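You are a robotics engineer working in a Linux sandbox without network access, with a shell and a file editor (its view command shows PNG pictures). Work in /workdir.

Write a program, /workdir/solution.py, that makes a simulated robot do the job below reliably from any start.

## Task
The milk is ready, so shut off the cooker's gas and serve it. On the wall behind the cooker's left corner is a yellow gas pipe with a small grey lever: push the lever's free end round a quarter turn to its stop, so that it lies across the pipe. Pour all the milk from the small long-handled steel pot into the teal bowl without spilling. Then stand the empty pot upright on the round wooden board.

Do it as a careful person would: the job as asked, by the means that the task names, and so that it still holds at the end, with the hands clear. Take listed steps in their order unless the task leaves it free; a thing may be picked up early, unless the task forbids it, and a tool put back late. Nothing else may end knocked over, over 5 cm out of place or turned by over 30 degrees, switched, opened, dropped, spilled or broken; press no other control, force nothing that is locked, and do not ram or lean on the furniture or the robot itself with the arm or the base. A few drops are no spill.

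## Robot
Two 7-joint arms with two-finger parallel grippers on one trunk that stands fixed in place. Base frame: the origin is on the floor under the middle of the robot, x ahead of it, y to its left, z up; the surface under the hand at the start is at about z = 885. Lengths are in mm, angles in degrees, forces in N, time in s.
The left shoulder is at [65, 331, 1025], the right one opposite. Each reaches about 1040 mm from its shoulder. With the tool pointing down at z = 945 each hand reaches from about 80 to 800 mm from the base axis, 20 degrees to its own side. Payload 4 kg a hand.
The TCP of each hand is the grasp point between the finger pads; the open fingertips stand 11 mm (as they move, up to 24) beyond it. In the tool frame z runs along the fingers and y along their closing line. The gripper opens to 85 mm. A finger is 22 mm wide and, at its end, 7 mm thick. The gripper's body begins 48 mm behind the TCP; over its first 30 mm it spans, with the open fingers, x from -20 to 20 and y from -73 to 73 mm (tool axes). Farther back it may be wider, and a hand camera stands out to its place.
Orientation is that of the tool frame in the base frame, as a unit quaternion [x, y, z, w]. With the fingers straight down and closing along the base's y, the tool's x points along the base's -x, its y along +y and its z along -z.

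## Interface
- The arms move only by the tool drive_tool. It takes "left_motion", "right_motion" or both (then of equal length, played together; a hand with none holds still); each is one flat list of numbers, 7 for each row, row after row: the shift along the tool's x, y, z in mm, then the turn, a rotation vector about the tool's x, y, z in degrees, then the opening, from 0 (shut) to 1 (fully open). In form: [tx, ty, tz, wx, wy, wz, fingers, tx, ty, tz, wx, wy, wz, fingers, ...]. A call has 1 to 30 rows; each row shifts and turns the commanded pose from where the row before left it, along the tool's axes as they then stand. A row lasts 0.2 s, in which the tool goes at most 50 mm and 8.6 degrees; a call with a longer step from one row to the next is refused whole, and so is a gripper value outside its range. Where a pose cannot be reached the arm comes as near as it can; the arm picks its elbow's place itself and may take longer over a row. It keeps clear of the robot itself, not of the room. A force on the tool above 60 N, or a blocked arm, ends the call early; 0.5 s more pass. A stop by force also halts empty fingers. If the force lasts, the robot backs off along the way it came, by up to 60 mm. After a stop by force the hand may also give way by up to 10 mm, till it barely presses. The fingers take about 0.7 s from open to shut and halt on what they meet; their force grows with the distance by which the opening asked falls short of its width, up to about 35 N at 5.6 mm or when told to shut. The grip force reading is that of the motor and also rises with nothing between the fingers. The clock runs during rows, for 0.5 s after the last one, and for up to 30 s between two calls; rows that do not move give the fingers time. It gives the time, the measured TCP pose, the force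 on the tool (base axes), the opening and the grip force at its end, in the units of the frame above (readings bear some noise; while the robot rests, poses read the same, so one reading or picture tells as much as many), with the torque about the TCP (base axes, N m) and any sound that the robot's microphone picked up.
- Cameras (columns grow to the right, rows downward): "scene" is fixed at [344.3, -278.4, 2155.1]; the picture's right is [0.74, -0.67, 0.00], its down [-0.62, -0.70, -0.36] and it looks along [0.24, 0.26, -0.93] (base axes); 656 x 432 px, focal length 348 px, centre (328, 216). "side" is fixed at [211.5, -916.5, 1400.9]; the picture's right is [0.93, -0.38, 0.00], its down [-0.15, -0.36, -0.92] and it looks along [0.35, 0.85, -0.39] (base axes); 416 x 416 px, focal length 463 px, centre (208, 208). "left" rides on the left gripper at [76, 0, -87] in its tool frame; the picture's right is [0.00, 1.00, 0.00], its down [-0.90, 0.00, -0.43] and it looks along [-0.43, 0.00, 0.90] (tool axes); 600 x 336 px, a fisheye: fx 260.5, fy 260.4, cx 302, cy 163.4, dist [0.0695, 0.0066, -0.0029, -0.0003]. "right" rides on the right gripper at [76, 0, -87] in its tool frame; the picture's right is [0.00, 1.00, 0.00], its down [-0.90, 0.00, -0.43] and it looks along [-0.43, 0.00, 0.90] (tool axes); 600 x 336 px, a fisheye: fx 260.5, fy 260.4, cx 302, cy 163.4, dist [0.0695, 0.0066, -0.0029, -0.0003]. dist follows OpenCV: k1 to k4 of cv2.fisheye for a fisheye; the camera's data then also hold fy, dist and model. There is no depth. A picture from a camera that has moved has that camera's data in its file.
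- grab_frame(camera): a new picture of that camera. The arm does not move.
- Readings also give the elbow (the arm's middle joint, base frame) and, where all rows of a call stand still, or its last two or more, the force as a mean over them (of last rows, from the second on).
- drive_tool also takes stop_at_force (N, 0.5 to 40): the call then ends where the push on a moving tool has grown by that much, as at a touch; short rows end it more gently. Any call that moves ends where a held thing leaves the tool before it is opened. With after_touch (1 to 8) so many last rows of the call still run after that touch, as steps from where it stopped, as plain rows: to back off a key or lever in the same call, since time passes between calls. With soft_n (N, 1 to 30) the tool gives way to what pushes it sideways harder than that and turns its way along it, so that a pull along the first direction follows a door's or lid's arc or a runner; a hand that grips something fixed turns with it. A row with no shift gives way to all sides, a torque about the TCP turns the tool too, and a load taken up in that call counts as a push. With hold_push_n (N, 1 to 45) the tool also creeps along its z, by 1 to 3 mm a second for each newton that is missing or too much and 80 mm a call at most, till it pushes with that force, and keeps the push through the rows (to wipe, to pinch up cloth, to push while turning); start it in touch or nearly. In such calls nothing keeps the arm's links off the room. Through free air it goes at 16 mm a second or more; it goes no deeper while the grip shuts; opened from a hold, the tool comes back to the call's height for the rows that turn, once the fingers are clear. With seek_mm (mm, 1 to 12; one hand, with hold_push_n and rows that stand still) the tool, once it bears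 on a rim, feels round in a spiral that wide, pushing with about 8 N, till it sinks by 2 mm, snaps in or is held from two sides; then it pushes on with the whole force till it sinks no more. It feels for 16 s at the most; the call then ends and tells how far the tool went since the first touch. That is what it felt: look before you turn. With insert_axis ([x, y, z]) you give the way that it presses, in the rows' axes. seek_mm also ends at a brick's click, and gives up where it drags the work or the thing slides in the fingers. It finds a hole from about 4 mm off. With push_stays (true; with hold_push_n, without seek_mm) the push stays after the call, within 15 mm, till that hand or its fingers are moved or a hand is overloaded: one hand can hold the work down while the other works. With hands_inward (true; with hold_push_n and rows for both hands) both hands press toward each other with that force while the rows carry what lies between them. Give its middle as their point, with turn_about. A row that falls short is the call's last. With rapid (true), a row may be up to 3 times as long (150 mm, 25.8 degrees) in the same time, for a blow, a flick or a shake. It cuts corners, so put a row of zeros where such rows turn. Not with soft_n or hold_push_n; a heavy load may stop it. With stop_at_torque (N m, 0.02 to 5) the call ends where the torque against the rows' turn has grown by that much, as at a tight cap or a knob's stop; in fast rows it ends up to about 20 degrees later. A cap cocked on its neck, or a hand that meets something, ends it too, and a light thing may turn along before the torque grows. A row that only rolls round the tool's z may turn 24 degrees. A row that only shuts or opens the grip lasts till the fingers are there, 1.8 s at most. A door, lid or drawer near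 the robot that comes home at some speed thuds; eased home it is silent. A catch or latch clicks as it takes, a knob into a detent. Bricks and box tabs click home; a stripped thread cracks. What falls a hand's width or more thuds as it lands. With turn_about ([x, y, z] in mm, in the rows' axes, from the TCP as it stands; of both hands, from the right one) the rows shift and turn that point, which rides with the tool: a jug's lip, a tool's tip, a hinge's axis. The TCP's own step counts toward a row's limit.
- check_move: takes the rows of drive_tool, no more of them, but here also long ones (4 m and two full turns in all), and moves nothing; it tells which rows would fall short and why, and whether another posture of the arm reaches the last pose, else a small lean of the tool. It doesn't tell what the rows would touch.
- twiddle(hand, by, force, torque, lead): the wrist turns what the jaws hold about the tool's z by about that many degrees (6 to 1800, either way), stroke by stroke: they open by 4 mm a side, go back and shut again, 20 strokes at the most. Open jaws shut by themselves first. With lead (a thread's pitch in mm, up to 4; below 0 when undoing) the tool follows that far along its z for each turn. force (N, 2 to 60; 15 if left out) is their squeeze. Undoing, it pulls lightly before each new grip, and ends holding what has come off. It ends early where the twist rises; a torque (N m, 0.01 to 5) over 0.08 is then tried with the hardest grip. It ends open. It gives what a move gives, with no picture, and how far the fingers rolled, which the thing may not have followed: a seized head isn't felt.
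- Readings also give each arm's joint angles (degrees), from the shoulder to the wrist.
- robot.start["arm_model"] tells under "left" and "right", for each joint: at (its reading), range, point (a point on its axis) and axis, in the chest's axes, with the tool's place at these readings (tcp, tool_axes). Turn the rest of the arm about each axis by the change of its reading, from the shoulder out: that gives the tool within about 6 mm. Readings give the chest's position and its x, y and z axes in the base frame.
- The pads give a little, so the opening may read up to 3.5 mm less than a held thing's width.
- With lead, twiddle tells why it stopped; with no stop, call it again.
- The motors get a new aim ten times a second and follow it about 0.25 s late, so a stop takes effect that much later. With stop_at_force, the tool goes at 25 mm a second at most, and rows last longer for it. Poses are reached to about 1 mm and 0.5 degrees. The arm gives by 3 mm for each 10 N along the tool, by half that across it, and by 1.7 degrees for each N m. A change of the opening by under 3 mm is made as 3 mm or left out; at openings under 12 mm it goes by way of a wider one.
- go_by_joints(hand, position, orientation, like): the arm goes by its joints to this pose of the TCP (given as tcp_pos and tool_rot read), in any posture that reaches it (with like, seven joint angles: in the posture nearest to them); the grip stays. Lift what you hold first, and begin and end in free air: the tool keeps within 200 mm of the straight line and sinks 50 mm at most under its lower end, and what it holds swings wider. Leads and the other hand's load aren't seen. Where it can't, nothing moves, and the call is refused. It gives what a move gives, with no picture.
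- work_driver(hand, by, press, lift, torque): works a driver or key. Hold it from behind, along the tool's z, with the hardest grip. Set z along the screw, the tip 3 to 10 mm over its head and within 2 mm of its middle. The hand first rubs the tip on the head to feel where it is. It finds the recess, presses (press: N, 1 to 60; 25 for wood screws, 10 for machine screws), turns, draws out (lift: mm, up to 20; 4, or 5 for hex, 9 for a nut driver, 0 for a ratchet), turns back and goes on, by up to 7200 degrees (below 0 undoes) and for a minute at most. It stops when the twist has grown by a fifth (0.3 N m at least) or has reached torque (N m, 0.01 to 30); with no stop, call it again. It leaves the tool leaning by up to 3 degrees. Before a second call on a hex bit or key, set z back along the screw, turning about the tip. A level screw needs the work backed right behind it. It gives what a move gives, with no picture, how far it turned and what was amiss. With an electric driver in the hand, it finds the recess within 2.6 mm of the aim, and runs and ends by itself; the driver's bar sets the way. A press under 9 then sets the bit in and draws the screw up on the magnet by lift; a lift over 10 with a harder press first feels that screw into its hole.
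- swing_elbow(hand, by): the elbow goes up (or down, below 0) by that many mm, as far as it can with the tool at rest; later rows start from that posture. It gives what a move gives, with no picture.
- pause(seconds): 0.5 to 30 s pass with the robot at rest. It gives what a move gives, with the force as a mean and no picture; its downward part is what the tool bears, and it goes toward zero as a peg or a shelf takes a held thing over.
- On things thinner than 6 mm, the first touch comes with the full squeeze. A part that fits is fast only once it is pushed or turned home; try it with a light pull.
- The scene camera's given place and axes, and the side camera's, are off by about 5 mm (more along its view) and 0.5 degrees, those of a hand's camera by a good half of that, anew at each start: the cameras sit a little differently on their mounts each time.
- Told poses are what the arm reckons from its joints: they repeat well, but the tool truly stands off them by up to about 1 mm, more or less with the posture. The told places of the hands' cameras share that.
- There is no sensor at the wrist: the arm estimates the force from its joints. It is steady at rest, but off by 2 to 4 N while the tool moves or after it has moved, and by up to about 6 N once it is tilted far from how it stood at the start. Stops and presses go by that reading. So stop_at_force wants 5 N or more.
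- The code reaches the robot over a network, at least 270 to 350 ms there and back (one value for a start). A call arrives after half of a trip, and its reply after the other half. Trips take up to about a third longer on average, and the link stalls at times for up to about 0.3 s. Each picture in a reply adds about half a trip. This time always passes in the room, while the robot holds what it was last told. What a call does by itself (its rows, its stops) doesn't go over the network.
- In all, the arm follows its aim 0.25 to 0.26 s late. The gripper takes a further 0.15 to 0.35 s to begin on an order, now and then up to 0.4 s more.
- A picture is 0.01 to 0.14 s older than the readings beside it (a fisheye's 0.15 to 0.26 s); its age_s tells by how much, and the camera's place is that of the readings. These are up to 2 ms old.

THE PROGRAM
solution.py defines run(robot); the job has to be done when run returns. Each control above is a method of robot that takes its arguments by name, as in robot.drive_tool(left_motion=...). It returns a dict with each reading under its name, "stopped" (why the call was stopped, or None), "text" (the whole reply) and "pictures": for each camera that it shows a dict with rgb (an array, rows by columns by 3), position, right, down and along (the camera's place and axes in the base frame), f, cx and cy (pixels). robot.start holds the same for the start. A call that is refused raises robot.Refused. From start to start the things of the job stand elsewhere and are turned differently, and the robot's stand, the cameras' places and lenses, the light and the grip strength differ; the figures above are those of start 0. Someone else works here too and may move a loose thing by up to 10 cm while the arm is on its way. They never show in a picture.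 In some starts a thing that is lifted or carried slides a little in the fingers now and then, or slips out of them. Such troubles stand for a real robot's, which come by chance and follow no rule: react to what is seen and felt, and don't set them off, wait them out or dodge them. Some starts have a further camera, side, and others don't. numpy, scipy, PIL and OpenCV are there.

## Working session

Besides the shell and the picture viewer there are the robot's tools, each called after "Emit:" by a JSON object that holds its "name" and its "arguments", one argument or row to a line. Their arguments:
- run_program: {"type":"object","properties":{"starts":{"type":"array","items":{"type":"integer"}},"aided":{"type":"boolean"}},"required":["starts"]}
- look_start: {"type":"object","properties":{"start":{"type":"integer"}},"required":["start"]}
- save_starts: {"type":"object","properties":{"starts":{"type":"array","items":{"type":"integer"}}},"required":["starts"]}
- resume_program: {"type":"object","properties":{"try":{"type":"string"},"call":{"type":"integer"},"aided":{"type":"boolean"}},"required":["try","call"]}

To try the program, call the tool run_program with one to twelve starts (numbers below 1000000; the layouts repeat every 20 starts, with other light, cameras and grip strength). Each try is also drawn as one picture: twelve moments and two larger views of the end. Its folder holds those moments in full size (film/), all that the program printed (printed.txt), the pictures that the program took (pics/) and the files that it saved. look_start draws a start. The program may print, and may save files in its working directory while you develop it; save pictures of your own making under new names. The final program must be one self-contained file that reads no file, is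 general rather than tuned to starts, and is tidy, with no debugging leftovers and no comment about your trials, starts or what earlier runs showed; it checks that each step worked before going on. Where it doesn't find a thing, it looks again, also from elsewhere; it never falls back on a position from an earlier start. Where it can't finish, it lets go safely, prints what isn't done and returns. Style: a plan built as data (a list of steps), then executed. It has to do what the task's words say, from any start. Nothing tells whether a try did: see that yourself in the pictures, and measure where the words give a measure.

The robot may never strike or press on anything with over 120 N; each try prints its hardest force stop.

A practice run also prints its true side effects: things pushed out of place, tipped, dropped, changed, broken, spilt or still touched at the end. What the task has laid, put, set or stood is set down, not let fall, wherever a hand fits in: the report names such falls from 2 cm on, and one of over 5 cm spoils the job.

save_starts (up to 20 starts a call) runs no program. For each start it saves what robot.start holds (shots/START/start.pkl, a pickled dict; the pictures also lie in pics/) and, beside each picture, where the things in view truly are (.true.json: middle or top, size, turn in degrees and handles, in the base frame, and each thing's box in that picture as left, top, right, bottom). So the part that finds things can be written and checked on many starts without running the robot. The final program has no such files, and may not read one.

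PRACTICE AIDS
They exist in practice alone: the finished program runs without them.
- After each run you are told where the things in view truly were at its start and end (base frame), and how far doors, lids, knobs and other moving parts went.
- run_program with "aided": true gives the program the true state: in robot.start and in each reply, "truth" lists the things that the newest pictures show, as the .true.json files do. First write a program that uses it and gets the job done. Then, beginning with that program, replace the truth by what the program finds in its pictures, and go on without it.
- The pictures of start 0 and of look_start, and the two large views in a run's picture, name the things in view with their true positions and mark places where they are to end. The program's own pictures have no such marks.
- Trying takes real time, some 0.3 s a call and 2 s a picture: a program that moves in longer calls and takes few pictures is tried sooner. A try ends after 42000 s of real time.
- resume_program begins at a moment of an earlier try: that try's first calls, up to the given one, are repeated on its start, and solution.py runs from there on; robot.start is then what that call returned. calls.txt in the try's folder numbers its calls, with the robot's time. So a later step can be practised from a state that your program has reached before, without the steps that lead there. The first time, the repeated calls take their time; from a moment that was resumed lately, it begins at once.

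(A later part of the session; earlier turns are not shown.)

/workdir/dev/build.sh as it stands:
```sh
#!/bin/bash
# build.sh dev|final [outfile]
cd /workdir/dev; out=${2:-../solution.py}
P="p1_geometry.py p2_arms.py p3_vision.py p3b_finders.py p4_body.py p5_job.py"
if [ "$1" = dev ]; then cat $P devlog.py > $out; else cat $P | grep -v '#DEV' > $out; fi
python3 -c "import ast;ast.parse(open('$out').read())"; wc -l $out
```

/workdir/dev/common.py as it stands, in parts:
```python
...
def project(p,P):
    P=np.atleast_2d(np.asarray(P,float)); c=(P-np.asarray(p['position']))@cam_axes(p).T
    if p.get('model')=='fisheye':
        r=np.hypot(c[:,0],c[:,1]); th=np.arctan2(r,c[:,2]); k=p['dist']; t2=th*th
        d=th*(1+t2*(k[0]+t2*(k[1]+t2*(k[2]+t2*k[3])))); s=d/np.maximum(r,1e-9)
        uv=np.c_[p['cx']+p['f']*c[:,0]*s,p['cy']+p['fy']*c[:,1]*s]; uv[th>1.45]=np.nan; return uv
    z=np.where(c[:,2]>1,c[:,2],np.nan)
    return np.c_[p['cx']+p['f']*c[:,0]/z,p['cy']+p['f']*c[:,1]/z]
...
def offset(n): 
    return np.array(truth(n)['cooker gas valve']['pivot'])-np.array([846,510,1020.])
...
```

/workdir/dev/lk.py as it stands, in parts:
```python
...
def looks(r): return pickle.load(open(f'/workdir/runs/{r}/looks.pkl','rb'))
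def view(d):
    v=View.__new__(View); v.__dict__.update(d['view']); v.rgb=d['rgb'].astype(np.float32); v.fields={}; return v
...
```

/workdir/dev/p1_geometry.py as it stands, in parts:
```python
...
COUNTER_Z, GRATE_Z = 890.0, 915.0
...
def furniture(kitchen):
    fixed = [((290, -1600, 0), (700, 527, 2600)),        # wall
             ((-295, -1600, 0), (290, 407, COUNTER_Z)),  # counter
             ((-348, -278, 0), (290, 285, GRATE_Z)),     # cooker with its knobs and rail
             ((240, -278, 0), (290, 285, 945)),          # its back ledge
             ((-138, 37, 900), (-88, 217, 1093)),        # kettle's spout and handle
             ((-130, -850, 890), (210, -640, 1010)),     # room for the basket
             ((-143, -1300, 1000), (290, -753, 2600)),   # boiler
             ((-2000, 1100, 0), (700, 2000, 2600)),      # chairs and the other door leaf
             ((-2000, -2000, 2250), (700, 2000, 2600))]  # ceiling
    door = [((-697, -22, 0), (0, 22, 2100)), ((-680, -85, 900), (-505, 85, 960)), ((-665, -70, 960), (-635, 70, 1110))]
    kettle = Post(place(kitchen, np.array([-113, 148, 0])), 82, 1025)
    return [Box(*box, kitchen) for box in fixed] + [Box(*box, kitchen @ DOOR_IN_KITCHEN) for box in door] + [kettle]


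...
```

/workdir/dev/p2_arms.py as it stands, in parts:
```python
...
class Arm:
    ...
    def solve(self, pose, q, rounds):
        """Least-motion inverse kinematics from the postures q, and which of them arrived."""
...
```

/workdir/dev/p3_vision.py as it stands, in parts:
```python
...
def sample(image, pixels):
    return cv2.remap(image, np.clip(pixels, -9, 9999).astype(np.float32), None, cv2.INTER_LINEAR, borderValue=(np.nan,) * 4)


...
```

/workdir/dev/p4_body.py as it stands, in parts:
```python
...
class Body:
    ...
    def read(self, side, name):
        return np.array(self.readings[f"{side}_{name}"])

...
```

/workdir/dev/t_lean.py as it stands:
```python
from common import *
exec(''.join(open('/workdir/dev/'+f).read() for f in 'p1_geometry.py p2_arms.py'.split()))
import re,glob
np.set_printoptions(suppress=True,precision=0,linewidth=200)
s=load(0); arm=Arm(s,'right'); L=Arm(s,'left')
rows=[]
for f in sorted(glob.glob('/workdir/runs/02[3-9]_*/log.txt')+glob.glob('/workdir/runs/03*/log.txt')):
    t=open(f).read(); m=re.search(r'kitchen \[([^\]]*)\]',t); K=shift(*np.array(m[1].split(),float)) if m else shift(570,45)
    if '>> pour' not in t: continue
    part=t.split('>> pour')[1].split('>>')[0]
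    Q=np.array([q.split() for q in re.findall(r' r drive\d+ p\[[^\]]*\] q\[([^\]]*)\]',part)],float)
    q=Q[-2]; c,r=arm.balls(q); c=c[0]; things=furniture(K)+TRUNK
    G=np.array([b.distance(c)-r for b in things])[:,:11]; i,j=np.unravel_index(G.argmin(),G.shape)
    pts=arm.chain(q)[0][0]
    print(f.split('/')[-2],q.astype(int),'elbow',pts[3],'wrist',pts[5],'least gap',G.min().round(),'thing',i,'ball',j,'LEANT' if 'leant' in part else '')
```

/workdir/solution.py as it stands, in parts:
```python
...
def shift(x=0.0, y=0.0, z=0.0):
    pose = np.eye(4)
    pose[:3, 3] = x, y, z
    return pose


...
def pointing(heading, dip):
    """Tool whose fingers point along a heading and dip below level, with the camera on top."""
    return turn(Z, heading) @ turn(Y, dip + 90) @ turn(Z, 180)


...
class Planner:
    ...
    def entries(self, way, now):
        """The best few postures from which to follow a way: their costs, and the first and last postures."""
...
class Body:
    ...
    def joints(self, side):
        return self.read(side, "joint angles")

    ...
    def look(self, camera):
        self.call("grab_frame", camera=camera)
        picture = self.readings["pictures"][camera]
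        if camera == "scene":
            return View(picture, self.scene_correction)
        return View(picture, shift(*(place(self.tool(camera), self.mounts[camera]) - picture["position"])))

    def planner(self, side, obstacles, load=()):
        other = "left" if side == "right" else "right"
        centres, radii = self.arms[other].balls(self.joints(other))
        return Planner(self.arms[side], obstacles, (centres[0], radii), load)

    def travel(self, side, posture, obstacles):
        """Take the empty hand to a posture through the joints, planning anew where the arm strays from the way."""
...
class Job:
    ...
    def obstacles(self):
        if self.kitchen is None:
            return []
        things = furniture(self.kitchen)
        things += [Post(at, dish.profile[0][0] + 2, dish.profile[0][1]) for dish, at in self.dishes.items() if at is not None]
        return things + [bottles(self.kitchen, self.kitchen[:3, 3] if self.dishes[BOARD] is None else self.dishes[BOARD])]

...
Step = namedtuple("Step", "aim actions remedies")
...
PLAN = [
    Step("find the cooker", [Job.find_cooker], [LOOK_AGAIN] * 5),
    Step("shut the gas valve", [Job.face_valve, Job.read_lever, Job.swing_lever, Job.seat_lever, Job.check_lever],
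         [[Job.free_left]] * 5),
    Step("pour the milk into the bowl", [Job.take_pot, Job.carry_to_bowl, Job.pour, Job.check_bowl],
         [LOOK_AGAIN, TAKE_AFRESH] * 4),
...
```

```bash
cd /workdir/dev; cat p3b_finders.py; cat mock.py
```

```text
# ---------------------------------------------------------------- finding the things

def teal(rgb):
    return np.clip((rgb[..., 1:].min(-1) - rgb[..., 0]) / (rgb.sum(-1) + 30) / 0.12, 0, 1)


def wood(rgb):
    """Warmth on a log scale, so that its steps do not depend on the light; strong yellow does not count."""
    red, blue = rgb[..., 0], rgb[..., 2]
    return np.log2(np.maximum(np.where(blue > 0.35 * red, red - blue, 0), 5) + 20)


def yellow(rgb):
    return np.clip(((rgb[..., 1] - rgb[..., 2]) / (rgb[..., 0] + 15) - 0.25) / 0.2, 0, 1)


PAD_LINES = mirrored(np.vstack([
    strokes(*[[(11, y, -26.3), (11, y, 7.8)] for y in (44.5, 49.7)], step=3.5),
    strokes(*[[(11, 45.5, z), (11, 48.7, z)] for z in (-26.3, 7.8)], step=0.9),
    strokes([(11, 41.6, 7.8), (-7.6, 41.6, 7.8), (-7.6, 41.6, -26.3)])]), Y)
GRATE_LINES = mirrored(strokes(
    [(6, 20, 888), (224, 20, 888), (224, 250, 888), (6, 250, 888), (6, 20, 888)],
    [(6, 135, 910), (70, 135, 910)], [(160, 135, 910), (224, 135, 910)],
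    [(115, 20, 910), (115, 90, 910)], [(115, 180, 910), (115, 250, 910)], step=18), X, Y)
POT_LINES = np.vstack([strokes(circle(50.7, POT_HEIGHT)), mirrored(strokes(
    *[[(48, y, HANDLE_Z), (78, y, HANDLE_Z)] for y in (22, 27.6)],
    *[[(x, 0, HANDLE_Z), (x, 20, HANDLE_Z)] for x in (80.2, 85.8)]), X, Y)])
LEVER_LINES = mirrored(strokes(
    *[[(x, 0, LEVER_LENGTH), (x, LEVER_WIDTH / 2, LEVER_LENGTH), (x, LEVER_WIDTH / 2, -6), (x, 0, -6)]
      for x in (LEVER_X - 3, LEVER_X + 3.5)], step=3), Y)
PIPE_HULL = np.vstack([ring(8, z, 36) + 11 * X for z in (-128, 51)])

Dish = namedtuple("Dish", "name profile colour least_score")
BOWL = Dish("bowl", ((BOWL_RADIUS, BOWL_TOP), (66, 925), (55, 903), (38, COUNTER_Z)), teal, 0.28)
BOARD = Dish("board", ((BOARD_RADIUS, BOARD_TOP), (BOARD_RADIUS, COUNTER_Z)), wood, 0.55)


def find_camera_mount(view, tool):
    """Where a hand's camera truly sits in the tool's frame, judged by the open finger pads that it sees."""
    pads, _ = refine(lambda poses: view.on_lines(poses, PAD_LINES, 2.5), tool, [3, 3, 4, 0, 0, 0], 300, 10)
    pads, score = refine(lambda poses: view.on_lines(poses, PAD_LINES, 1.0), pads, [1, 1, 1, 0, 0, 0], 300, 10)
    NOTE('SCORE mount', round(score, 2))  #DEV
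    return place(np.linalg.inv(pads if score > 0.45 else tool), view.position)


def find_kitchen(view, near=None, height_doubt=0.0):
    """The kitchen's frame from the cooker's grates, or None."""
    size = view.pixel_size(np.array([600, 0, GRATE_Z]))
    if near is None:
        near = sweep(lambda poses: view.on_lines(poses, GRATE_LINES[::3], 10 / size), np.eye(4),
                     x=np.arange(350, 900, 14), y=np.arange(-400, 450, 14), heading=np.arange(-16, 17, 4))
    for blur, spread in (7 / size, [9, 9, height_doubt, 0, 0, 1.5]), (1.3, [2, 2, height_doubt / 2, 0, 0, 0.4]):
        near, score = refine(lambda poses: view.on_lines(poses, GRATE_LINES, blur), near, spread)
    NOTE('SCORE kitchen', round(score, 2))  #DEV
    return near if score > 0.3 else None


def find_lever(view, valve):
    """The lever's angle, or None."""
    angles = np.arange(-10, 101, 0.5)
    scores = view.on_lines(valve @ nudges(np.outer(angles, [0, 0, 0, 1, 0, 0])), LEVER_LINES, 1.5)
    NOTE('SCORE lever', round(scores.max(), 2))  #DEV
    return angles[scores.argmax()] if scores.max() > 0.15 else None


def find_valve(view, near):
    """The valve's frame from its pipe and lever, or None."""
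    span = np.arange(-80, 81, 4)
    near = sweep(lambda poses: view.in_colour(poses, PIPE_HULL, yellow, 4), near, y=span, z=span)
    near, _ = refine(lambda poses: view.in_colour(poses, PIPE_HULL, yellow, 3), near, [4, 3, 4, 0, 0, 0])
    angle = find_lever(view, near)
    if angle is None:
        return None
    lever = place(turn(X, angle), LEVER_LINES)
    near, score = refine(lambda poses: view.in_colour(poses, PIPE_HULL, yellow, 1.5) + view.on_lines(poses, lever, 1.5),
                         near, [2, 1.5, 2, 0, 0, 0])
    NOTE('SCORE valve', round(score, 2))  #DEV
    return near if score > 0.7 else None


def find_dish(dish, hand, scene, kitchen, expected):
    """The floor point under the bowl or board, or None. Where little of it shows, that has to fit the expected place."""
    hull = np.vstack([ring(radius, z, 72) for radius, z in dish.profile])
    near = sweep(lambda poses: hand.in_colour(poses, hull[::3], dish.colour, 6) + scene.in_colour(poses, hull[::3], dish.colour, 3),
                 kitchen, x=np.arange(-290, 250, 8), y=np.arange(-900, -250, 8))

    def closer(view, guess):
        return refine(lambda poses: view.in_colour(poses, hull, dish.colour, 2.5), guess, [4, 4, 0, 0, 0, 0], 100, 5)

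    (by_hand, hand_score), (by_scene, scene_score) = closer(hand, near), closer(scene, near)
    NOTE('SCORE', dish.name, round(hand_score + scene_score, 2))  #DEV
    if hand_score + scene_score > dish.least_score:
        return (by_hand if hand_score > 0.2 else by_scene)[:3, 3]
    if expected is not None and closer(hand, shift(*expected))[1] > 0.12:
        return expected
    return None


def shows_milk(view, bowl):
    """Whether white lies in the bowl; None if the bowl is hidden."""
    floor, wall = (np.nan_to_num(sample(teal(view.rgb), view.project(bowl + ring(radius, z, 36))[None])).mean()
                   for radius, z in ((20, COUNTER_Z + 18), (BOWL_RADIUS - 6, BOWL_TOP - 3)))
    NOTE('SCORE milk', round(floor, 2), round(wall, 2))  #DEV
    return bool(floor < 0.3) if wall > 0.45 else None


def find_pot(views, near, reach):
    """The pose of the pot, standing or leaning within reach of a place at about its height, and its score."""
    rim, lines = near @ shift(z=POT_HEIGHT), POT_LINES - POT_HEIGHT * Z

    def score(poses, tolerance, every=1):
        return np.mean([view.on_lines(poses, lines[::every], max(1.3, tolerance / view.pixel_size(rim[:3, 3])), pale=True)
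                        for view in views], 0)

    def facing(poses):
        """A rim seen edge-on would fit any straight line."""
        sight = np.array([view.position - poses[:, :3, 3] for view in views])
        return np.clip(4 * (sight * poses[:, :3, 2]).sum(-1) / np.linalg.norm(sight, axis=-1) - 1.4, 0, 1).min(0)

    def standing(guess):
        guess, _ = refine(lambda poses: score(poses, 2), guess, [3, 3, 0, 0, 0, 4])
        return refine(lambda poses: score(poses, 0), guess, [1, 1, 0, 0, 0, 1.5])

    def leaning(guess):
        for tolerance, spread in (4, [6, 6, 10, 10, 10, 8]), (2, [2, 2, 4, 5, 5, 3]), (0, [1, 1, 2, 2, 2, 1.5]):
            guess, fit = refine(lambda poses: score(poses, tolerance) * facing(poses), guess, spread, 200, 8)
        return guess, (fit - 0.08) * (abs(guess[2, 3] - rim[2, 3]) < 35)

    thirds = np.array_split(np.arange(-reach, reach + 1, 6), 3)
    guesses = [sweep(lambda poses: score(poses, 3, every=2), rim, x=x, y=y, heading=np.arange(-90, 90, 9))
               for x in thirds for y in thirds]
    found = sorted(map(standing, [rim, *guesses]), key=lambda option: -option[1])
    if found[0][1] < 0.34:
        found += [leaning(guess) for guess, _ in found[:6]]
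    pot, fit = max(found, key=lambda option: option[1])
    return pot @ shift(z=-POT_HEIGHT), fit


def find_hold(view, tool, last):
    """How the pot lies in the fingers now, as the tool's pose in the pot's frame, or None.

    Its wall stays between the pads, so from the last hold it can only sink, run along its rim and turn."""
    def score(holds, blur):
        change = apart(holds, last) + np.linalg.norm(twist_between(last, holds) * [1, 0.3, 1], axis=-1)
        return view.on_lines(tool @ np.linalg.inv(holds), POT_LINES, blur) - 0.0015 * change

    runs = np.array([shift(z=sunk) @ turn(Z, along) for sunk in range(-12, 25, 3) for along in range(-12, 13, 3)])
    holds = (runs[:, None] @ last @ [turn(Y, turned) for turned in range(-24, 25, 3)]).reshape(-1, 4, 4)
    hold, fit = max((refine(lambda holds: score(holds, 2), guess, [1.5, 1.5, 1.5, 2, 2, 2], 150, 7)
                     for guess in [last, *holds[np.argsort(-score(holds, 4))[:3]]]), key=lambda option: option[1])
    NOTE('SCORE hold', round(fit, 2))  #DEV
    return hold if fit > 0.25 else None
import sys,os,time,io,contextlib
os.environ['OMP_NUM_THREADS']='1'; os.environ['OPENBLAS_NUM_THREADS']='1'
from common import *
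import common
src=''.join(open('/workdir/dev/'+f).read() for f in 'p1_geometry.py p2_arms.py p3_vision.py p3b_finders.py p4_body.py p5_job.py'.split())
def one(n,move=None,verbose=False):
    G={}; exec(src,G); g=type('g',(),G); T=truth(n); s=load(n); log=[]
    G['NOTE']=lambda *a,**k: log.append(' '.join(map(str,a))); G['LOG']=lambda *a: None
    np.set_printoptions(suppress=True,precision=1,linewidth=200)
    K=g.shift(570,95,0)@g.shift(*offset(n)); st=dict(lever=0.,pot=g.shift(*T['small pot']['centre'][:2],915),hold=None,t=0,legs=0,minc={'left':999,'right':999})
    dish={'bowl':np.array([*T['bowl']['centre'][:2],0.]),'board':np.array([*T['round serving board']['centre'][:2],0.])}
    if move: move(dish,st,g,K)
    class R:
        class Refused(Exception): pass
        start=s
        def __init__(r): r.arms={k:g.Arm(s,k) for k in ('left','right')}; r.q={k:np.array(s[k+'_joint angles']) for k in r.arms}; r.w={k:85 for k in r.arms}
        def tool(r,k): return r.arms[k].chain(r.q[k])[2][0]
        def out(r):
            o={'stopped':None,'pictures':{'left':s['pictures']['left'],'right':s['pictures']['right'],'scene':s['pictures']['scene']}}
            for k in r.arms:
                t=r.tool(k); o.update({k+'_joint angles':r.q[k],k+'_tcp_pos':t[:3,3],k+'_tool_rot':g.Rotation.from_matrix(t[:3,:3]).as_quat(),k+'_grip_width':r.w[k]})
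            return o
        def clear(r,k):
            o='left' if k=='right' else 'right'; c,rad=r.arms[o].balls(r.q[o]); v=g.Planner(r.arms[k],g.furniture(K),(c[0],rad)).gaps(r.q[k])[0]
            if st['legs']>1: st['minc'][k]=min(st['minc'][k],v[:-3].min())
        def grab_frame(r,camera): return r.out()
        def pause(r,seconds): return r.out()
        def go_by_joints(r,hand,position,orientation,like):
            for q in g.joint_line(r.q[hand],np.array(like),4): r.q[hand]=q; r.clear(hand)
            st['legs']+=1; return r.out()
        def drive_tool(r,left_motion=None,right_motion=None,stop_at_force=None,**kw):
            k='left' if left_motion else 'right'; rows=np.reshape(left_motion or right_motion,(-1,7)); t=r.tool(k); stopped=None
            if len(rows)>30 or np.linalg.norm(rows[:,:3],axis=1).max()>50 or np.linalg.norm(rows[:,3:6],axis=1).max()>8.6: raise r.Refused(f'rows {len(rows)} {np.linalg.norm(rows[:,:3],axis=1).max()} {np.linalg.norm(rows[:,3:6],axis=1).max()}')
            for row in rows:
                t=t@g.nudges(row[None,:6])[0]; r.q[k]=r.arms[k].solve(t,r.q[k][None],8)[0][0]; r.clear(k); st['t']+=0.2
                if k=='right':
                    if row[6]==0 and st['hold'] is None and r.w[k]>1: st['hold']=np.linalg.inv(st['pot'])@r.tool(k); r.w[k]=6
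                    if row[6]>0: st['hold']=None; r.w[k]=85*row[6]
                    if st['hold'] is not None:
                        st['pot']=r.tool(k)@np.linalg.inv(st['hold'])
                        if stop_at_force and st['pot'][2,3]<(906 if st['pot'][1,3]<K[1,3]-278 else 915): stopped='touch'; break
                        if 'slip' in st and st['pot'][2,3]>950 and g.tilt_of(st['pot'])<8 and np.linalg.norm((st['pot'][:3,3]-dish['bowl'])[:2])>140:
                            st['slip']-=1
                            if st['slip']<0:
                                del st['slip']; rng=st['rng']; p=st['pot'][:3,3]+rng.normal(size=3)*15; on=p[1]>K[1,3]-278; a=rng.uniform(0,6.28)
                                lean=rng.uniform(0,25)*on; z=915-lean*0.6 if on else 906 if np.linalg.norm((p-dish['board'])[:2])<70 else 890
                                st['pot']=g.shift(*p[:2],z)@g.turn([np.cos(a),np.sin(a),0],lean)@g.turn(g.Z,g.heading_of(st['pot'])+rng.uniform(-50,50))
                                print(n,'slip',(st['pot']-K)[:3,3].round(),round(lean),g.heading_of(st['pot']).round()); st['hold']=None; r.w[k]=0; stopped='left'; break
                elif row[6]==0 and t[2,3]<1050 and t[0,3]>K[0,3]+230: st['lever']=90.
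                if k=='right' and st['hold'] is not None and st.get('later'): st.pop('later')(dish,st,g,K)
            return {**r.out(),'stopped':stopped}
    G.update(find_camera_mount=lambda v,t:np.array([76,0,-87.]),find_kitchen=lambda *a,**k:K,find_valve=lambda v,near:near,find_lever=lambda *a:st['lever'],
        find_dish=lambda d,*a:dish[d.name],shows_milk=lambda *a:True,find_pot=lambda v,near,reach:(st['pot']@g.turn(g.Z,180*(abs(g.heading_of(np.linalg.inv(near)@st['pot']))>90)),np.float64(.5)),find_hold=lambda v,t,taken:taken)
    t0=time.time(); buf=io.StringIO()
    with contextlib.redirect_stdout(buf): G['run'](R())
    gr=[l for l in log if l.startswith('grasp')]; best=min(gr,key=lambda l:float(l.split()[3])) if gr else ''
    ea=[min(float(x) for x in l[9:-1].split()) for l in log if l.startswith('easiest')]; best=best[:22]
    print(n,f"{time.time()-t0:.0f}s legs {st['legs']} clear L{st['minc']['left']:.0f} R{st['minc']['right']:.0f}",best,ea,'|'.join(l.replace('  trouble: the ','')[:34] for l in buf.getvalue().split('\n') if l and not l.startswith('done')),flush=True)
    if verbose: print('\n'.join(log))
def moved(n):
    rng=np.random.default_rng(n+int(os.environ.get('SEED',0)))
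    def later(dish,st,g,K):
        name=os.environ.get('WHAT','bowl'); other='board' if name=='bowl' else 'bowl'
        for _ in range(999):
            a=rng.uniform(0,6.283); d=rng.uniform(60,100)*np.array([np.cos(a),np.sin(a),0]); p=dish[name]+d; k=p-K[:3,3]
            if -215<k[0]<110 and -640<k[1]<-360 and np.linalg.norm(p-dish[other])>160:
                dish[name]=p; print(n,'moved',name,d.round()); return
    one(n,lambda dish,st,g,K: st.update(slip=rng.integers(0,35),rng=rng) if os.environ.get('WHAT')=='slip' else st.update(later=later))
if __name__=='__main__':
    from multiprocessing import Pool
    Pool(2).map(moved if len(sys.argv)>2 else one,eval(sys.argv[1]),1)
```

```bash
cd /workdir/dev; ./build.sh dev; cat >> ../solution.py <<'P'

def _survey(job):
    body = job.body
    for at, heading, dip in [((100,-650,1400),-90,70),((-50,-650,1420),-150,70),((-100,-600,1450),180,60),((0,-800,1400),-120,45),((-150,-800,1400),120,75)]:
        pose = shift(*at) @ pointing(heading, dip + 25)
        e = body.planner('right', job.obstacles()).entries([pose], body.joints('right'))
        if not e: print('none', at); continue
        body.travel('right', e[0][1], job.obstacles()); body.look('right')
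PLAN[:] = [PLAN[0], Step('survey', [_survey], [])]
P
```

```text
1205 ../solution.py
```

Emit:
{"name": "run_program", "arguments": {
  "starts": [52]
}}

```text
start 52: the program ran to its end; ended at 2 s after 2 calls; force stops 0; side effects: none; picture: runs/030_start52/film.png
truly, at the start (base frame, mm): cooker gas valve middle [828.0, 460.0, 1035.0], turned to 90.0 degrees (shut 0.0, open 90.0); small pot middle [685.0, -90.0, 948.0], turned 0.0 degrees; bowl middle [336.0, -338.0, 922.0], turned -92.0 degrees; round serving board middle [529.0, -371.0, 898.0], turned -16.0 degrees; french door lever middle [220.0, 526.0, 930.0], turned to -0.0 degrees (shut 0.0, open 40.0); kettle lid middle [457.0, 193.0, 1022.0], turned 80.0 degrees; stove kettle middle [455.0, 180.0, 1002.0], turned 80.0 degrees; ignition button middle [296.0, -80.0, 815.0], slid to -0.0 (shut 0.0, open 4.0); front right burner knob middle [290.0, -150.0, 815.0], turned to 0.0 degrees (shut 0.0, open 160.0); right french door middle [494.0, 555.0, 972.0], turned to 96.0 degrees (shut 0.0, open 100.0); back right burner knob middle [290.0, 15.0, 815.0], turned to 0.0 degrees (shut 0.0, open 160.0)
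truly, at the end (base frame, mm): cooker gas valve middle [828.0, 460.0, 1035.0], turned to 90.0 degrees (shut 0.0, open 90.0); small pot middle [685.0, -90.0, 948.0], turned 0.0 degrees; bowl middle [336.0, -338.0, 922.0], turned -92.0 degrees; round serving board middle [529.0, -371.0, 898.0], turned -16.0 degrees; french door lever middle [220.0, 526.0, 930.0], turned to -0.0 degrees (shut 0.0, open 40.0); kettle lid middle [457.0, 193.0, 1022.0], turned 80.0 degrees; stove kettle middle [455.0, 180.0, 1002.0], turned 80.0 degrees; ignition button middle [296.0, -80.0, 815.0], slid to -0.0 (shut 0.0, open 4.0); front right burner knob middle [290.0, -150.0, 815.0], turned to 0.0 degrees (shut 0.0, open 160.0); right french door middle [494.0, 555.0, 972.0], turned to 96.0 degrees (shut 0.0, open 100.0); back right burner knob middle [290.0, 15.0, 815.0], turned to 0.0 degrees (shut 0.0, open 160.0)
truly, parts that move: cooker gas valve turns from 0 (shut) to 90 (open) degrees: 90 at the start, 90 to 90 on the way, 90 at the end; french door lever turns from 0 (shut) to 40 (open) degrees: -0 at the start, -0 to -0 on the way, -0 at the end; ignition button slides from 0 (shut) to 4 (open) mm: -0 at the start, -0 to -0 on the way, -0 at the end; front right burner knob turns from 0 (shut) to 160 (open) degrees: 0 at the start, 0 to 0 on the way, 0 at the end; right french door turns from 0 (shut) to 100 (open) degrees: 96 at the start, 96 to 96 on the way, 96 at the end; back right burner knob turns from 0 (shut) to 160 (open) degrees: 0 at the start, 0 to 0 on the way, 0 at the end
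done: find the cooker
none (100, -650, 1400)
none (-50, -650, 1420)
none (-100, -600, 1450)
none (0, -800, 1400)
none (-150, -800, 1400)
done: survey
```

```bash
cd /workdir/dev; ./build.sh dev; cat >> ../solution.py <<'P'

def _survey(job):
    body = job.body
    for at, heading, dip in [((50,-700,1250),-90,55),((-50,-700,1270),-150,50),((-150,-600,1280),180,45),((0,-800,1300),-120,30),((-150,-750,1250),150,65)]:
        pose = shift(*at) @ pointing(heading, dip)
        e = body.planner('right', job.obstacles()).entries([pose], body.joints('right'))
        if not e: print('none', at); continue
        body.travel('right', e[0][1], job.obstacles()); body.look('right')
PLAN[:] = [PLAN[0], Step('survey', [_survey], [])]
P
```

```text
1205 ../solution.py
```

Emit:
{"name": "run_program", "arguments": {
  "starts": [52]
}}

```text
start 52: the program ran to its end; ended at 48 s after 30 calls; force stops 0; side effects: none; picture: runs/031_start52/film.png
truly, at the start (base frame, mm): cooker gas valve middle [828.0, 460.0, 1035.0], turned to 90.0 degrees (shut 0.0, open 90.0); small pot middle [685.0, -90.0, 948.0], turned 0.0 degrees; bowl middle [336.0, -338.0, 922.0], turned -92.0 degrees; round serving board middle [529.0, -371.0, 898.0], turned -16.0 degrees; french door lever middle [220.0, 526.0, 930.0], turned to -0.0 degrees (shut 0.0, open 40.0); kettle lid middle [457.0, 193.0, 1022.0], turned 80.0 degrees; stove kettle middle [455.0, 180.0, 1002.0], turned 80.0 degrees; ignition button middle [296.0, -80.0, 815.0], slid to -0.0 (shut 0.0, open 4.0); front right burner knob middle [290.0, -150.0, 815.0], turned to 0.0 degrees (shut 0.0, open 160.0); right french door middle [494.0, 555.0, 972.0], turned to 96.0 degrees (shut 0.0, open 100.0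); back right burner knob middle [290.0, 15.0, 815.0], turned to 0.0 degrees (shut 0.0, open 160.0)
truly, at the end (base frame, mm): cooker gas valve middle [828.0, 460.0, 1035.0], turned to 90.0 degrees (shut 0.0, open 90.0); small pot middle [685.0, -90.0, 948.0], turned 0.0 degrees; bowl middle [336.0, -338.0, 922.0], turned -92.0 degrees; round serving board middle [529.0, -371.0, 898.0], turned -16.0 degrees; french door lever middle [220.0, 526.0, 930.0], turned to -0.0 degrees (shut 0.0, open 40.0); right french door middle [494.0, 555.0, 972.0], turned to 96.0 degrees (shut 0.0, open 100.0)
truly, parts that move: cooker gas valve turns from 0 (shut) to 90 (open) degrees: 90 at the start, 90 to 90 on the way, 90 at the end; french door lever turns from 0 (shut) to 40 (open) degrees: -0 at the start, -0 to -0 on the way, -0 at the end; ignition button slides from 0 (shut) to 4 (open) mm: -0 at the start, -0 to -0 on the way, -0 at the end; front right burner knob turns from 0 (shut) to 160 (open) degrees: 0 at the start, 0 to 0 on the way, 0 at the end; right french door turns from 0 (shut) to 100 (open) degrees: 96 at the start, 96 to 96 on the way, 96 at the end; back right burner knob turns from 0 (shut) to 160 (open) degrees: 0 at the start, 0 to 0 on the way, 0 at the end; detergent pump slides from 0 (shut) to 12 (open) mm: -0 at the start, -0 to -0 on the way, -0 at the end; first sink curtain slides from 0 (shut) to 350 (open) mm: 0 at the start, 0 to 0 on the way, 0 at the end
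done: find the cooker
none (-150, -750, 1250)
done: survey
```

```bash
cd /workdir/dev; cat lk.py v_looks.py; grep look ../runs/031_start52/log.txt; python3 v_looks.py 031_start52:2,3,4,5
```

```text
import pickle,glob,re,os
os.environ['OMP_NUM_THREADS']='1'; os.environ['OPENBLAS_NUM_THREADS']='1'
exec(''.join(open('/workdir/dev/'+f).read() for f in 'p1_geometry.py p2_arms.py p3_vision.py p3b_finders.py'.split()))
NOTE=lambda *a,**k:None
np.set_printoptions(suppress=True,precision=2,linewidth=200)
def looks(r): return pickle.load(open(f'/workdir/runs/{r}/looks.pkl','rb'))
def view(d):
    v=View.__new__(View); v.__dict__.update(d['view']); v.rgb=d['rgb'].astype(np.float32); v.fields={}; return v
def draw(v,pose,lines,im=None,c=(0,0,255)):
    im=v.rgb[...,::-1].astype(np.uint8).copy() if im is None else im
    for p in v.project(place(pose,lines.mean(1))): cv2.circle(im,tuple(np.clip(p,-99,9999).astype(int).tolist()),1,c,-1)
    return im
import sys
exec(open('/workdir/dev/lk.py').read())
ims=[]
for a in sys.argv[1:]:
    r,ks=a.split(':'); L=looks(r)
    for k in ks.split(','):
        im=L[int(k)]['rgb'][...,::-1].copy()
        im=cv2.resize(im,(600,336)) if im.shape[1]!=600 else im
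        cv2.putText(im,f'{r} {k}',(5,15),0,0.5,(0,255,255),1); ims.append(im)
while len(ims)%3: ims.append(ims[0]*0)
cv2.imwrite('/workdir/out/o.png',np.vstack([np.hstack(ims[i:i+3]) for i in range(0,len(ims),3)]))
  look scene 0 
  look right 1 
  look right 2 
  look right 3 
  look right 4 
  look right 5 
```

View /workdir/out/o.png

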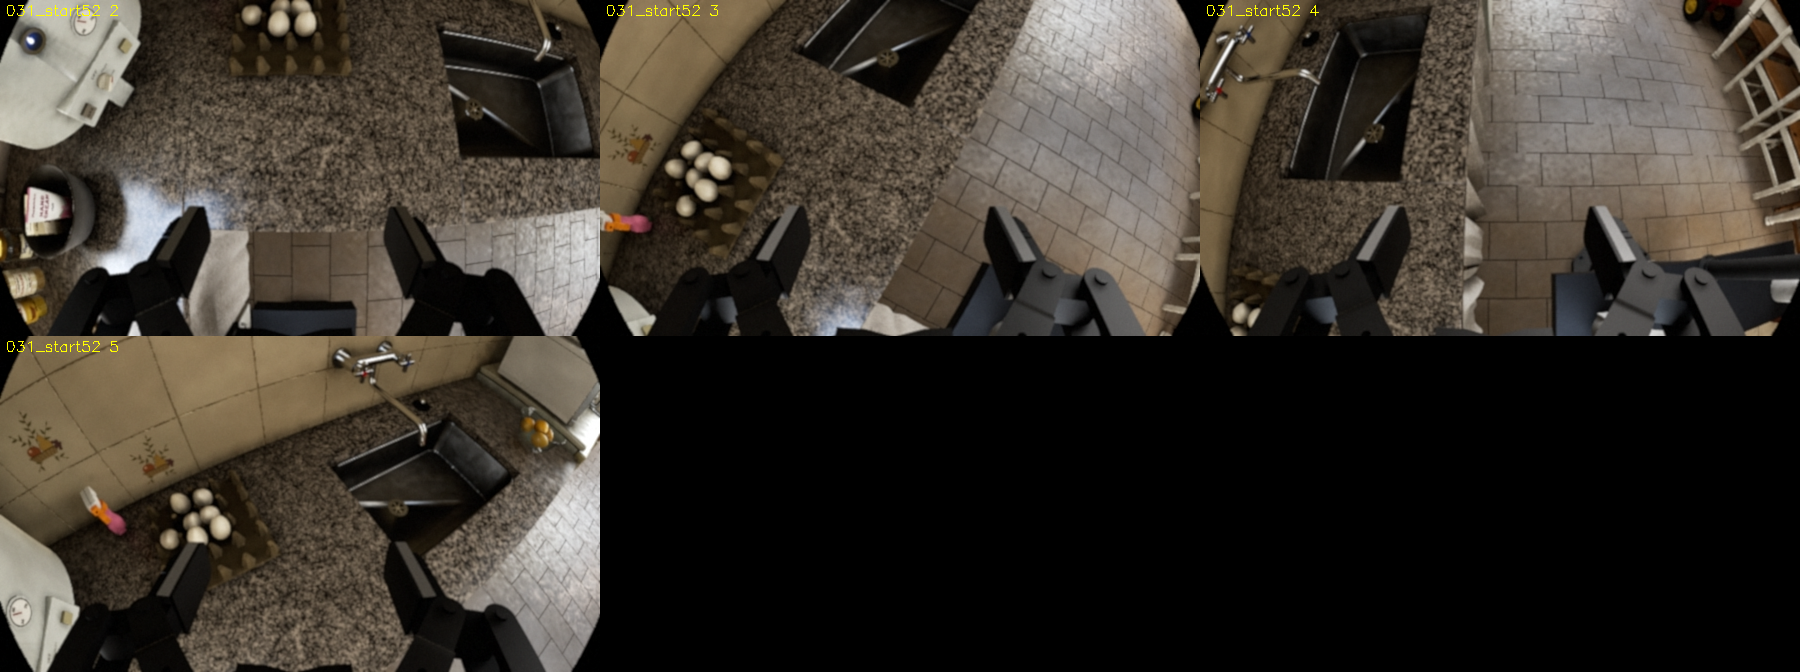

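```bash
cd /workdir/dev; cat > t_wing.py <<'P'
exec(open('/workdir/dev/lk.py').read())
L=looks('031_start52'); K=np.array([570,45,0.])
def ray(v,uv):
    x=(np.array(uv,float)-v.centre)/v.focus; d=np.linalg.norm(x); th=d
    for _ in range(15): th=d/np.polyval([*v.bend[::-1],1],th**2)
    return np.r_[x/d*np.sin(th),np.cos(th)]@v.axes
def hit(k,uv,z=890):
    v=view(L[k]); r=ray(v,uv); return (v.position+r*(z-v.position[2])/r[2]-K).round()
def tri(*obs):
    A=np.zeros((3,3));b=np.zeros(3)
    for k,uv in obs:
        v=view(L[k]); r=ray(v,uv); M=np.eye(3)-np.outer(r,r);A+=M;b+=M@v.position
    return (np.linalg.solve(A,b)-K).round()
print('edge',hit(2,(260,232)),hit(2,(385,230)),hit(2,(590,210)),hit(3,(280,303)),hit(3,(435,5)),hit(4,(265,300)),hit(4,(275,10)))
print('sink',hit(2,(463,157)),hit(2,(437,27)),hit(3,(312,105)),hit(3,(194,50)))
print('tray',hit(2,(228,75),900),hit(2,(352,75),900),hit(3,(182,153),900),hit(3,(133,253),900))
print('egg',tri((2,(306,25)),(3,(120,167)),(5,(218,190))))
print('spout',tri((2,(541,57)),(4,(116,80)),(5,(422,105))))
print('tap',tri((4,(15,60)),(5,(372,32))))
print('detergent',tri((3,(40,222)),(5,(118,190))),tri((3,(5,220)),(5,(95,162))))
print('wall',hit(5,(270,100)),hit(5,(150,160)),hit(3,(100,70)))
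print('boiler',hit(2,(130,90),1000))
# ortho
ims=[]
for k in (2,3,4,5):
    v=view(L[k]); xs=np.arange(200,-1500,-3.); ys=np.arange(-400,-1500,-3.)
    P=np.stack(np.meshgrid(xs,ys,[890.],indexing='ij'),-1)[:,:,0]+K
    im=np.nan_to_num(sample(v.rgb,v.project(P)))[...,::-1].astype(np.uint8).copy()
    for x in range(200,-1500,-200): cv2.putText(im,f'_{x}',(0,int((200-x)/3)),0,0.4,(0,255,255),1)
    for y in range(-400,-1500,-200): cv2.putText(im,f'|{y}',(int((-400-y)/3),560),0,0.4,(0,255,255),1)
    ims.append(im)
cv2.imwrite('/workdir/out/o.png',np.hstack(ims))
P
python3 t_wing.py; grep kitchen ../runs/031_start52/log.txt; python3 -c "
from common import *
print([ (offset(n)[:2]+[570,95]).round().astype(int).tolist() for n in range(20)])"
```

```text
edge [-448. -713.  890.] [-677. -714.  890.] [-1298.  -712.   890.] [-485. -710.  890.] [-1346.  -711.   890.] [-624. -709.  890.] [-1373.  -723.   890.]
sink [-857. -853.  890.] [ -849. -1173.   890.] [-858. -854.  890.] [ -855. -1186.   890.]
tray [ -374. -1019.   900.] [ -624. -1017.   900.] [ -630. -1032.   900.] [ -400. -1010.   900.]
egg [ -529. -1142.   905.]
spout [-1061. -1070.   983.]
tap [-1036. -1272.  1111.]
detergent [ -314. -1232.   954.] [ -304. -1254.  1033.]
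wall [ -763. -1367.   890.] [ -384. -1334.   890.] [ -689. -1423.   890.]
boiler [-225. -950. 1000.]
SCORE kitchen 0.61 
SCORE kitchen 0.57 
kitchen [569.8  39.4   0. ] -0.4 True 
[[570, 95], [570, 45], [620, 45], [620, 45], [520, 45], [620, 45], [620, 45], [520, 95], [670, -5], [670, -5], [570, 45], [570, 45], [570, 45], [520, 45], [570, 95], [620, 45], [720, -155], [620, 145], [520, 45], [520, 45]]
```

View /workdir/out/o.png

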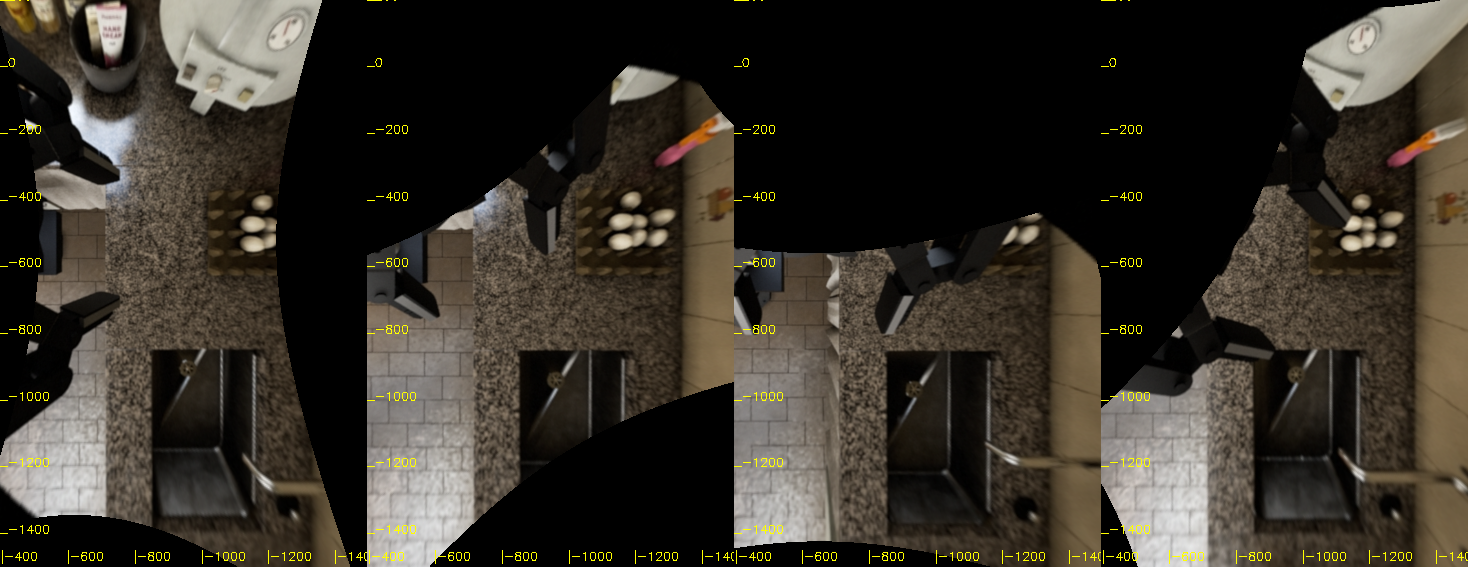

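```bash
cd /workdir/dev; python3 - <<'P'
s=open('p1_geometry.py').read()
old=s[s.index("    fixed = [((290, -1600, 0)"):s.index("    door = [((-697")]
new='''    fixed = [((290, -1600, 0), (700, 527, 2600)),          # wall
             ((-295, -1600, 0), (290, 407, COUNTER_Z)),    # counter
             ((-348, -278, 0), (290, 285, GRATE_Z)),       # cooker with its knobs and rail
             ((240, -278, 0), (290, 285, 945)),            # its back ledge
             ((-138, 37, 900), (-88, 217, 1093)),          # kettle's spout and handle
             ((-130, -850, 890), (210, -640, 1010)),       # room for the basket
             ((-143, -1300, 1000), (290, -753, 2600)),     # boiler
             ((-2000, -1600, 0), (290, -708, COUNTER_Z)),  # side counter
             ((-2000, -1600, 0), (290, -1000, 1000)),      # room for the things on it
             ((-2000, -2000, 0), (290, -1180, 2600)),      # side wall with the tap
             ((-2000, 1100, 0), (700, 2000, 2600)),        # chairs and the other door leaf
             ((-2000, -2000, 2250), (700, 2000, 2600))]    # ceiling
'''
open('p1_geometry.py','w').write(s.replace(old,new))
P
./build.sh final; python3 t_lean.py | awk '{print $1, $(NF-6), $(NF-5),$(NF-4),$(NF-3),$(NF-2),$(NF-1),$NF}' | tail -27; time python3 mock.py 'range(0,40)'
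```

```text
1153 ../solution.py
023_start40 least gap 123.0 thing 7 ball 10
023_start41 least gap 131.0 thing 7 ball 10
023_start44 least gap 124.0 thing 7 ball 10
023_start46 least gap 109.0 thing 7 ball 10
023_start47 least gap 126.0 thing 7 ball 10
023_start51 least gap 120.0 thing 7 ball 5
023_start56 least gap 115.0 thing 7 ball 5
023_start57 least gap 116.0 thing 7 ball 10
025_start42 least gap 40.0 thing 7 ball 5
025_start43 least gap 66.0 thing 6 ball 10
025_start45 least gap 120.0 thing 7 ball 10
025_start48 least gap 123.0 thing 7 ball 10
025_start50 least gap 107.0 thing 7 ball 10
026_start49 least gap 146.0 thing 2 ball 10
026_start53 least gap 71.0 thing 7 ball 10
026_start54 least gap 116.0 thing 7 ball 10
026_start55 least gap 142.0 thing 7 ball 10
026_start58 least gap 128.0 thing 7 ball 10
026_start59 least gap 135.0 thing 7 ball 10
027_start52 least gap 122.0 thing 7 ball 10
027_start53 least gap 128.0 thing 7 ball 5
027_start60 least gap 134.0 thing 7 ball 10
027_start61 least gap 132.0 thing 7 ball 10
027_start62 least gap 169.0 thing 7 ball 10
027_start63 least gap 115.0 thing 7 ball 10
029_start52 gap -11.0 thing 7 ball 5 LEANT
0 14s legs 22 clear L27 R40 grasp -65 55.0 1668.0  [1390.0, 1247.0] 
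1 15s legs 21 clear L27 R52 grasp -65 55.0 1626.0  [1354.0, 1236.0] 
2 14s legs 22 clear L27 R49 grasp -65 55.0 1660.0  [1361.0, 1267.0] 
3 14s legs 17 clear L27 R52 grasp 65 55.0 1865.0 [ [1532.0, 1352.0] 
4 12s legs 13 clear L27 R64 grasp 65 55.0 1757.0 [ [1465.0, 1274.0] 
5 13s legs 22 clear L27 R58 grasp -65 55.0 1682.0  [1409.0, 1334.0] 
7 12s legs 19 clear L27 R49 grasp -65 55.0 1695.0  [1420.0, 1305.0] 
6 14s legs 22 clear L27 R44 grasp -65 55.0 1594.0  [1318.0, 1362.0] 
8 15s legs 21 clear L27 R65 grasp -65 55.0 1586.0  [1310.0, 1260.0] 
9 14s legs 15 clear L27 R39 grasp 65 40.0 1540.0 [ [1237.0, 1600.0] 
10 13s legs 25 clear L27 R67 grasp -65 55.0 1678.0  [1391.0, 1278.0] 
11 15s legs 23 clear L27 R67 grasp -65 55.0 1652.0  [1349.0, 1264.0] 
12 12s legs 21 clear L27 R55 grasp -65 55.0 1619.0  [1350.0, 1240.0] 
13 12s legs 18 clear L27 R50 grasp -65 55.0 1680.0  [1410.0, 1322.0] 
14 12s legs 21 clear L27 R65 grasp -65 55.0 1707.0  [1432.0, 1308.0] 
15 12s legs 24 clear L27 R67 grasp -65 55.0 1615.0  [1340.0, 1267.0] 
17 12s legs 13 clear L27 R57 grasp 65 55.0 1971.0 [ [1686.0, 1373.0] 
16 20s legs 25 clear L20 R67 grasp -65 55.0 1492.0  [1206.0, 1256.0] 
18 16s legs 18 clear L27 R56 grasp -65 55.0 1602.0  [1330.0, 1272.0] 
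19 15s legs 18 clear L27 R67 grasp -65 55.0 1597.0  [1325.0, 1231.0] 
20 15s legs 21 clear L27 R40 grasp -65 55.0 1667.0  [1390.0, 1247.0] 
21 16s legs 17 clear L27 R52 grasp -65 55.0 1627.0  [1356.0, 1236.0] 
22 14s legs 23 clear L27 R49 grasp -65 55.0 1659.0  [1361.0, 1267.0] 
23 12s legs 21 clear L27 R58 grasp -65 55.0 1678.0  [1407.0, 1350.0] 
24 14s legs 13 clear L27 R64 grasp 65 55.0 1758.0 [ [1465.0, 1274.0] 
25 15s legs 24 clear L27 R67 grasp -65 55.0 1806.0  [1499.0, 1342.0] 
26 15s legs 22 clear L27 R44 grasp -65 55.0 1593.0  [1318.0, 1362.0] 
27 15s legs 19 clear L27 R49 grasp -65 55.0 1729.0  [1449.0, 1304.0] 
28 18s legs 22 clear L27 R67 grasp -65 55.0 1576.0  [1295.0, 1258.0] 
29 15s legs 16 clear L27 R39 grasp 65 40.0 1522.0 [ [1211.0, 1523.0] 
30 16s legs 24 clear L27 R58 grasp -65 55.0 1594.0  [1323.0, 1282.0] 
31 14s legs 19 clear L27 R67 grasp -65 55.0 1641.0  [1353.0, 1247.0] 
32 13s legs 17 clear L27 R55 grasp -65 55.0 1619.0  [1350.0, 1240.0] 
33 14s legs 18 clear L27 R50 grasp -65 55.0 1682.0  [1411.0, 1323.0] 
34 11s legs 17 clear L27 R64 grasp -65 55.0 1701.0  [1426.0, 1308.0] 
35 13s legs 23 clear L27 R67 grasp -65 55.0 1657.0  [1371.0, 1267.0] 
37 13s legs 17 clear L27 R65 grasp 65 55.0 1975.0 [ [1691.0, 1375.0] 
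36 16s legs 26 clear L20 R67 grasp -65 55.0 1483.0  [1206.0, 1256.0] 
39 15s legs 18 clear L27 R67 grasp -65 55.0 1597.0  [1325.0, 1231.0] 
38 16s legs 18 clear L27 R56 grasp -65 55.0 1602.0  [1330.0, 1272.0] 
real	4m45.418s
user	8m58.773s
sys	0m21.635s
```

```bash
cd /workdir/dev; WHAT=slip timeout 560 python3 mock.py 'range(20)' m | cut -c1-200
```

```text
0 23s legs 29 clear L27 R40 grasp -65 55.0 1369.0  [1390.0, 1247.0, 1213.0] 0 slip [  49. -417.  906.] 0 -4.0|right arm was stopped: left
1 25s legs 28 clear L27 R43 grasp -65 40.0 1525.0  [1354.0, 1083.0, 1355.0] 1 slip [ -26. -249.  909.] 11 13.0|right arm was stopped: left
2 22s legs 32 clear L27 R49 grasp -65 55.0 1660.0  [1361.0, 1267.0, 1248.0] 2 slip [ -21. -477.  890.] 0 -76.0|right arm was stopped: left
3 22s legs 23 clear L27 R52 grasp 65 55.0 1523.0 [ [1532.0, 1352.0, 1265.0] 3 slip [-101. -465.  906.] 0 -32.0|right arm was stopped: left
5 22s legs 28 clear L27 R58 grasp 65 55.0 1647.0 [ [1409.0, 1334.0, 1255.0] 5 slip [-110. -441.  906.] 0 -23.0|right arm was stopped: left
4 25s legs 21 clear L27 R62 grasp 65 55.0 1757.0 [ [1465.0, 1531.0, 1354.0] 4 slip [ -44. -325.  890.] 0 9.0|right arm was stopped: left
7 21s legs 26 clear L27 R49 grasp 65 55.0 1387.0 [ [1420.0, 1305.0, 1216.0] 7 slip [  92. -486.  906.] 0 -49.0|right arm was stopped: left
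6 26s legs 31 clear L27 R37 grasp -65 55.0 1594.0  [1318.0, 1407.0, 1598.0] 6 slip [  30. -285.  890.] 0 3.0|right arm was stopped: left
8 22s legs 28 clear L27 R65 grasp -65 55.0 1483.0  [1310.0, 1260.0, 1240.0] 8 slip [ -75. -444.  906.] 0 -22.0|right arm was stopped: left
9 28s legs 24 clear L27 R58 grasp 65 40.0 1540.0 [ [1237.0, 1319.0, 1365.0] 9 slip [  20. -288.  890.] 0 29.0|right arm was stopped: left
10 23s legs 33 clear L27 R67 grasp 65 55.0 1369.0 [ [1391.0, 1278.0, 1221.0] 10 slip [  62. -375.  906.] 0 -0.0|right arm was stopped: left
11 24s legs 38 clear L27 R54 grasp -65 55.0 1652.0  [1349.0, 1578.0, 1318.0] 11 slip [ 134. -118.  901.] 23 -43|right arm was stopped: left
12 25s legs 28 clear L27 R41 grasp -65 55.0 1619.0  [1350.0, 1274.0, 1238.0] 12 slip [-123. -269.  912.] 6 3.0|right arm was stopped: left
13 16s legs 18 clear L27 R50 grasp -65 55.0 1680.0  [1410.0, 1322.0] 
15 16s legs 24 clear L27 R67 grasp -65 55.0 1615.0  [1340.0, 1267.0] 
14 25s legs 28 clear L27 R48 grasp -65 55.0 1707.0  [1432.0, 1411.0, 1308.0] 14 slip [  96. -162.  907.] 14 26.|right arm was stopped: left
16 30s legs 37 clear L20 R57 grasp -65 40.0 1329.0  [1206.0, 990.0, 1336.0] 16 slip [ -59. -267.  915.] 1 14.0|right arm was stopped: left
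17 25s legs 22 clear L27 R48 grasp 65 55.0 1971.0 [ [1686.0, 1414.0, 1277.0] 17 slip [ -40. -372.  890.] 0 -23.|right arm was stopped: left
18 26s legs 24 clear L27 R56 grasp 65 55.0 1366.0 [ [1330.0, 1272.0, 1211.0] 18 slip [  65. -360.  906.] 0 -30.|right arm was stopped: left
19 25s legs 24 clear L27 R53 grasp -65 55.0 1597.0  [1325.0, 1232.0, 1232.0] 19 slip [ -70. -303.  890.] 0 3.0|right arm was stopped: left
```

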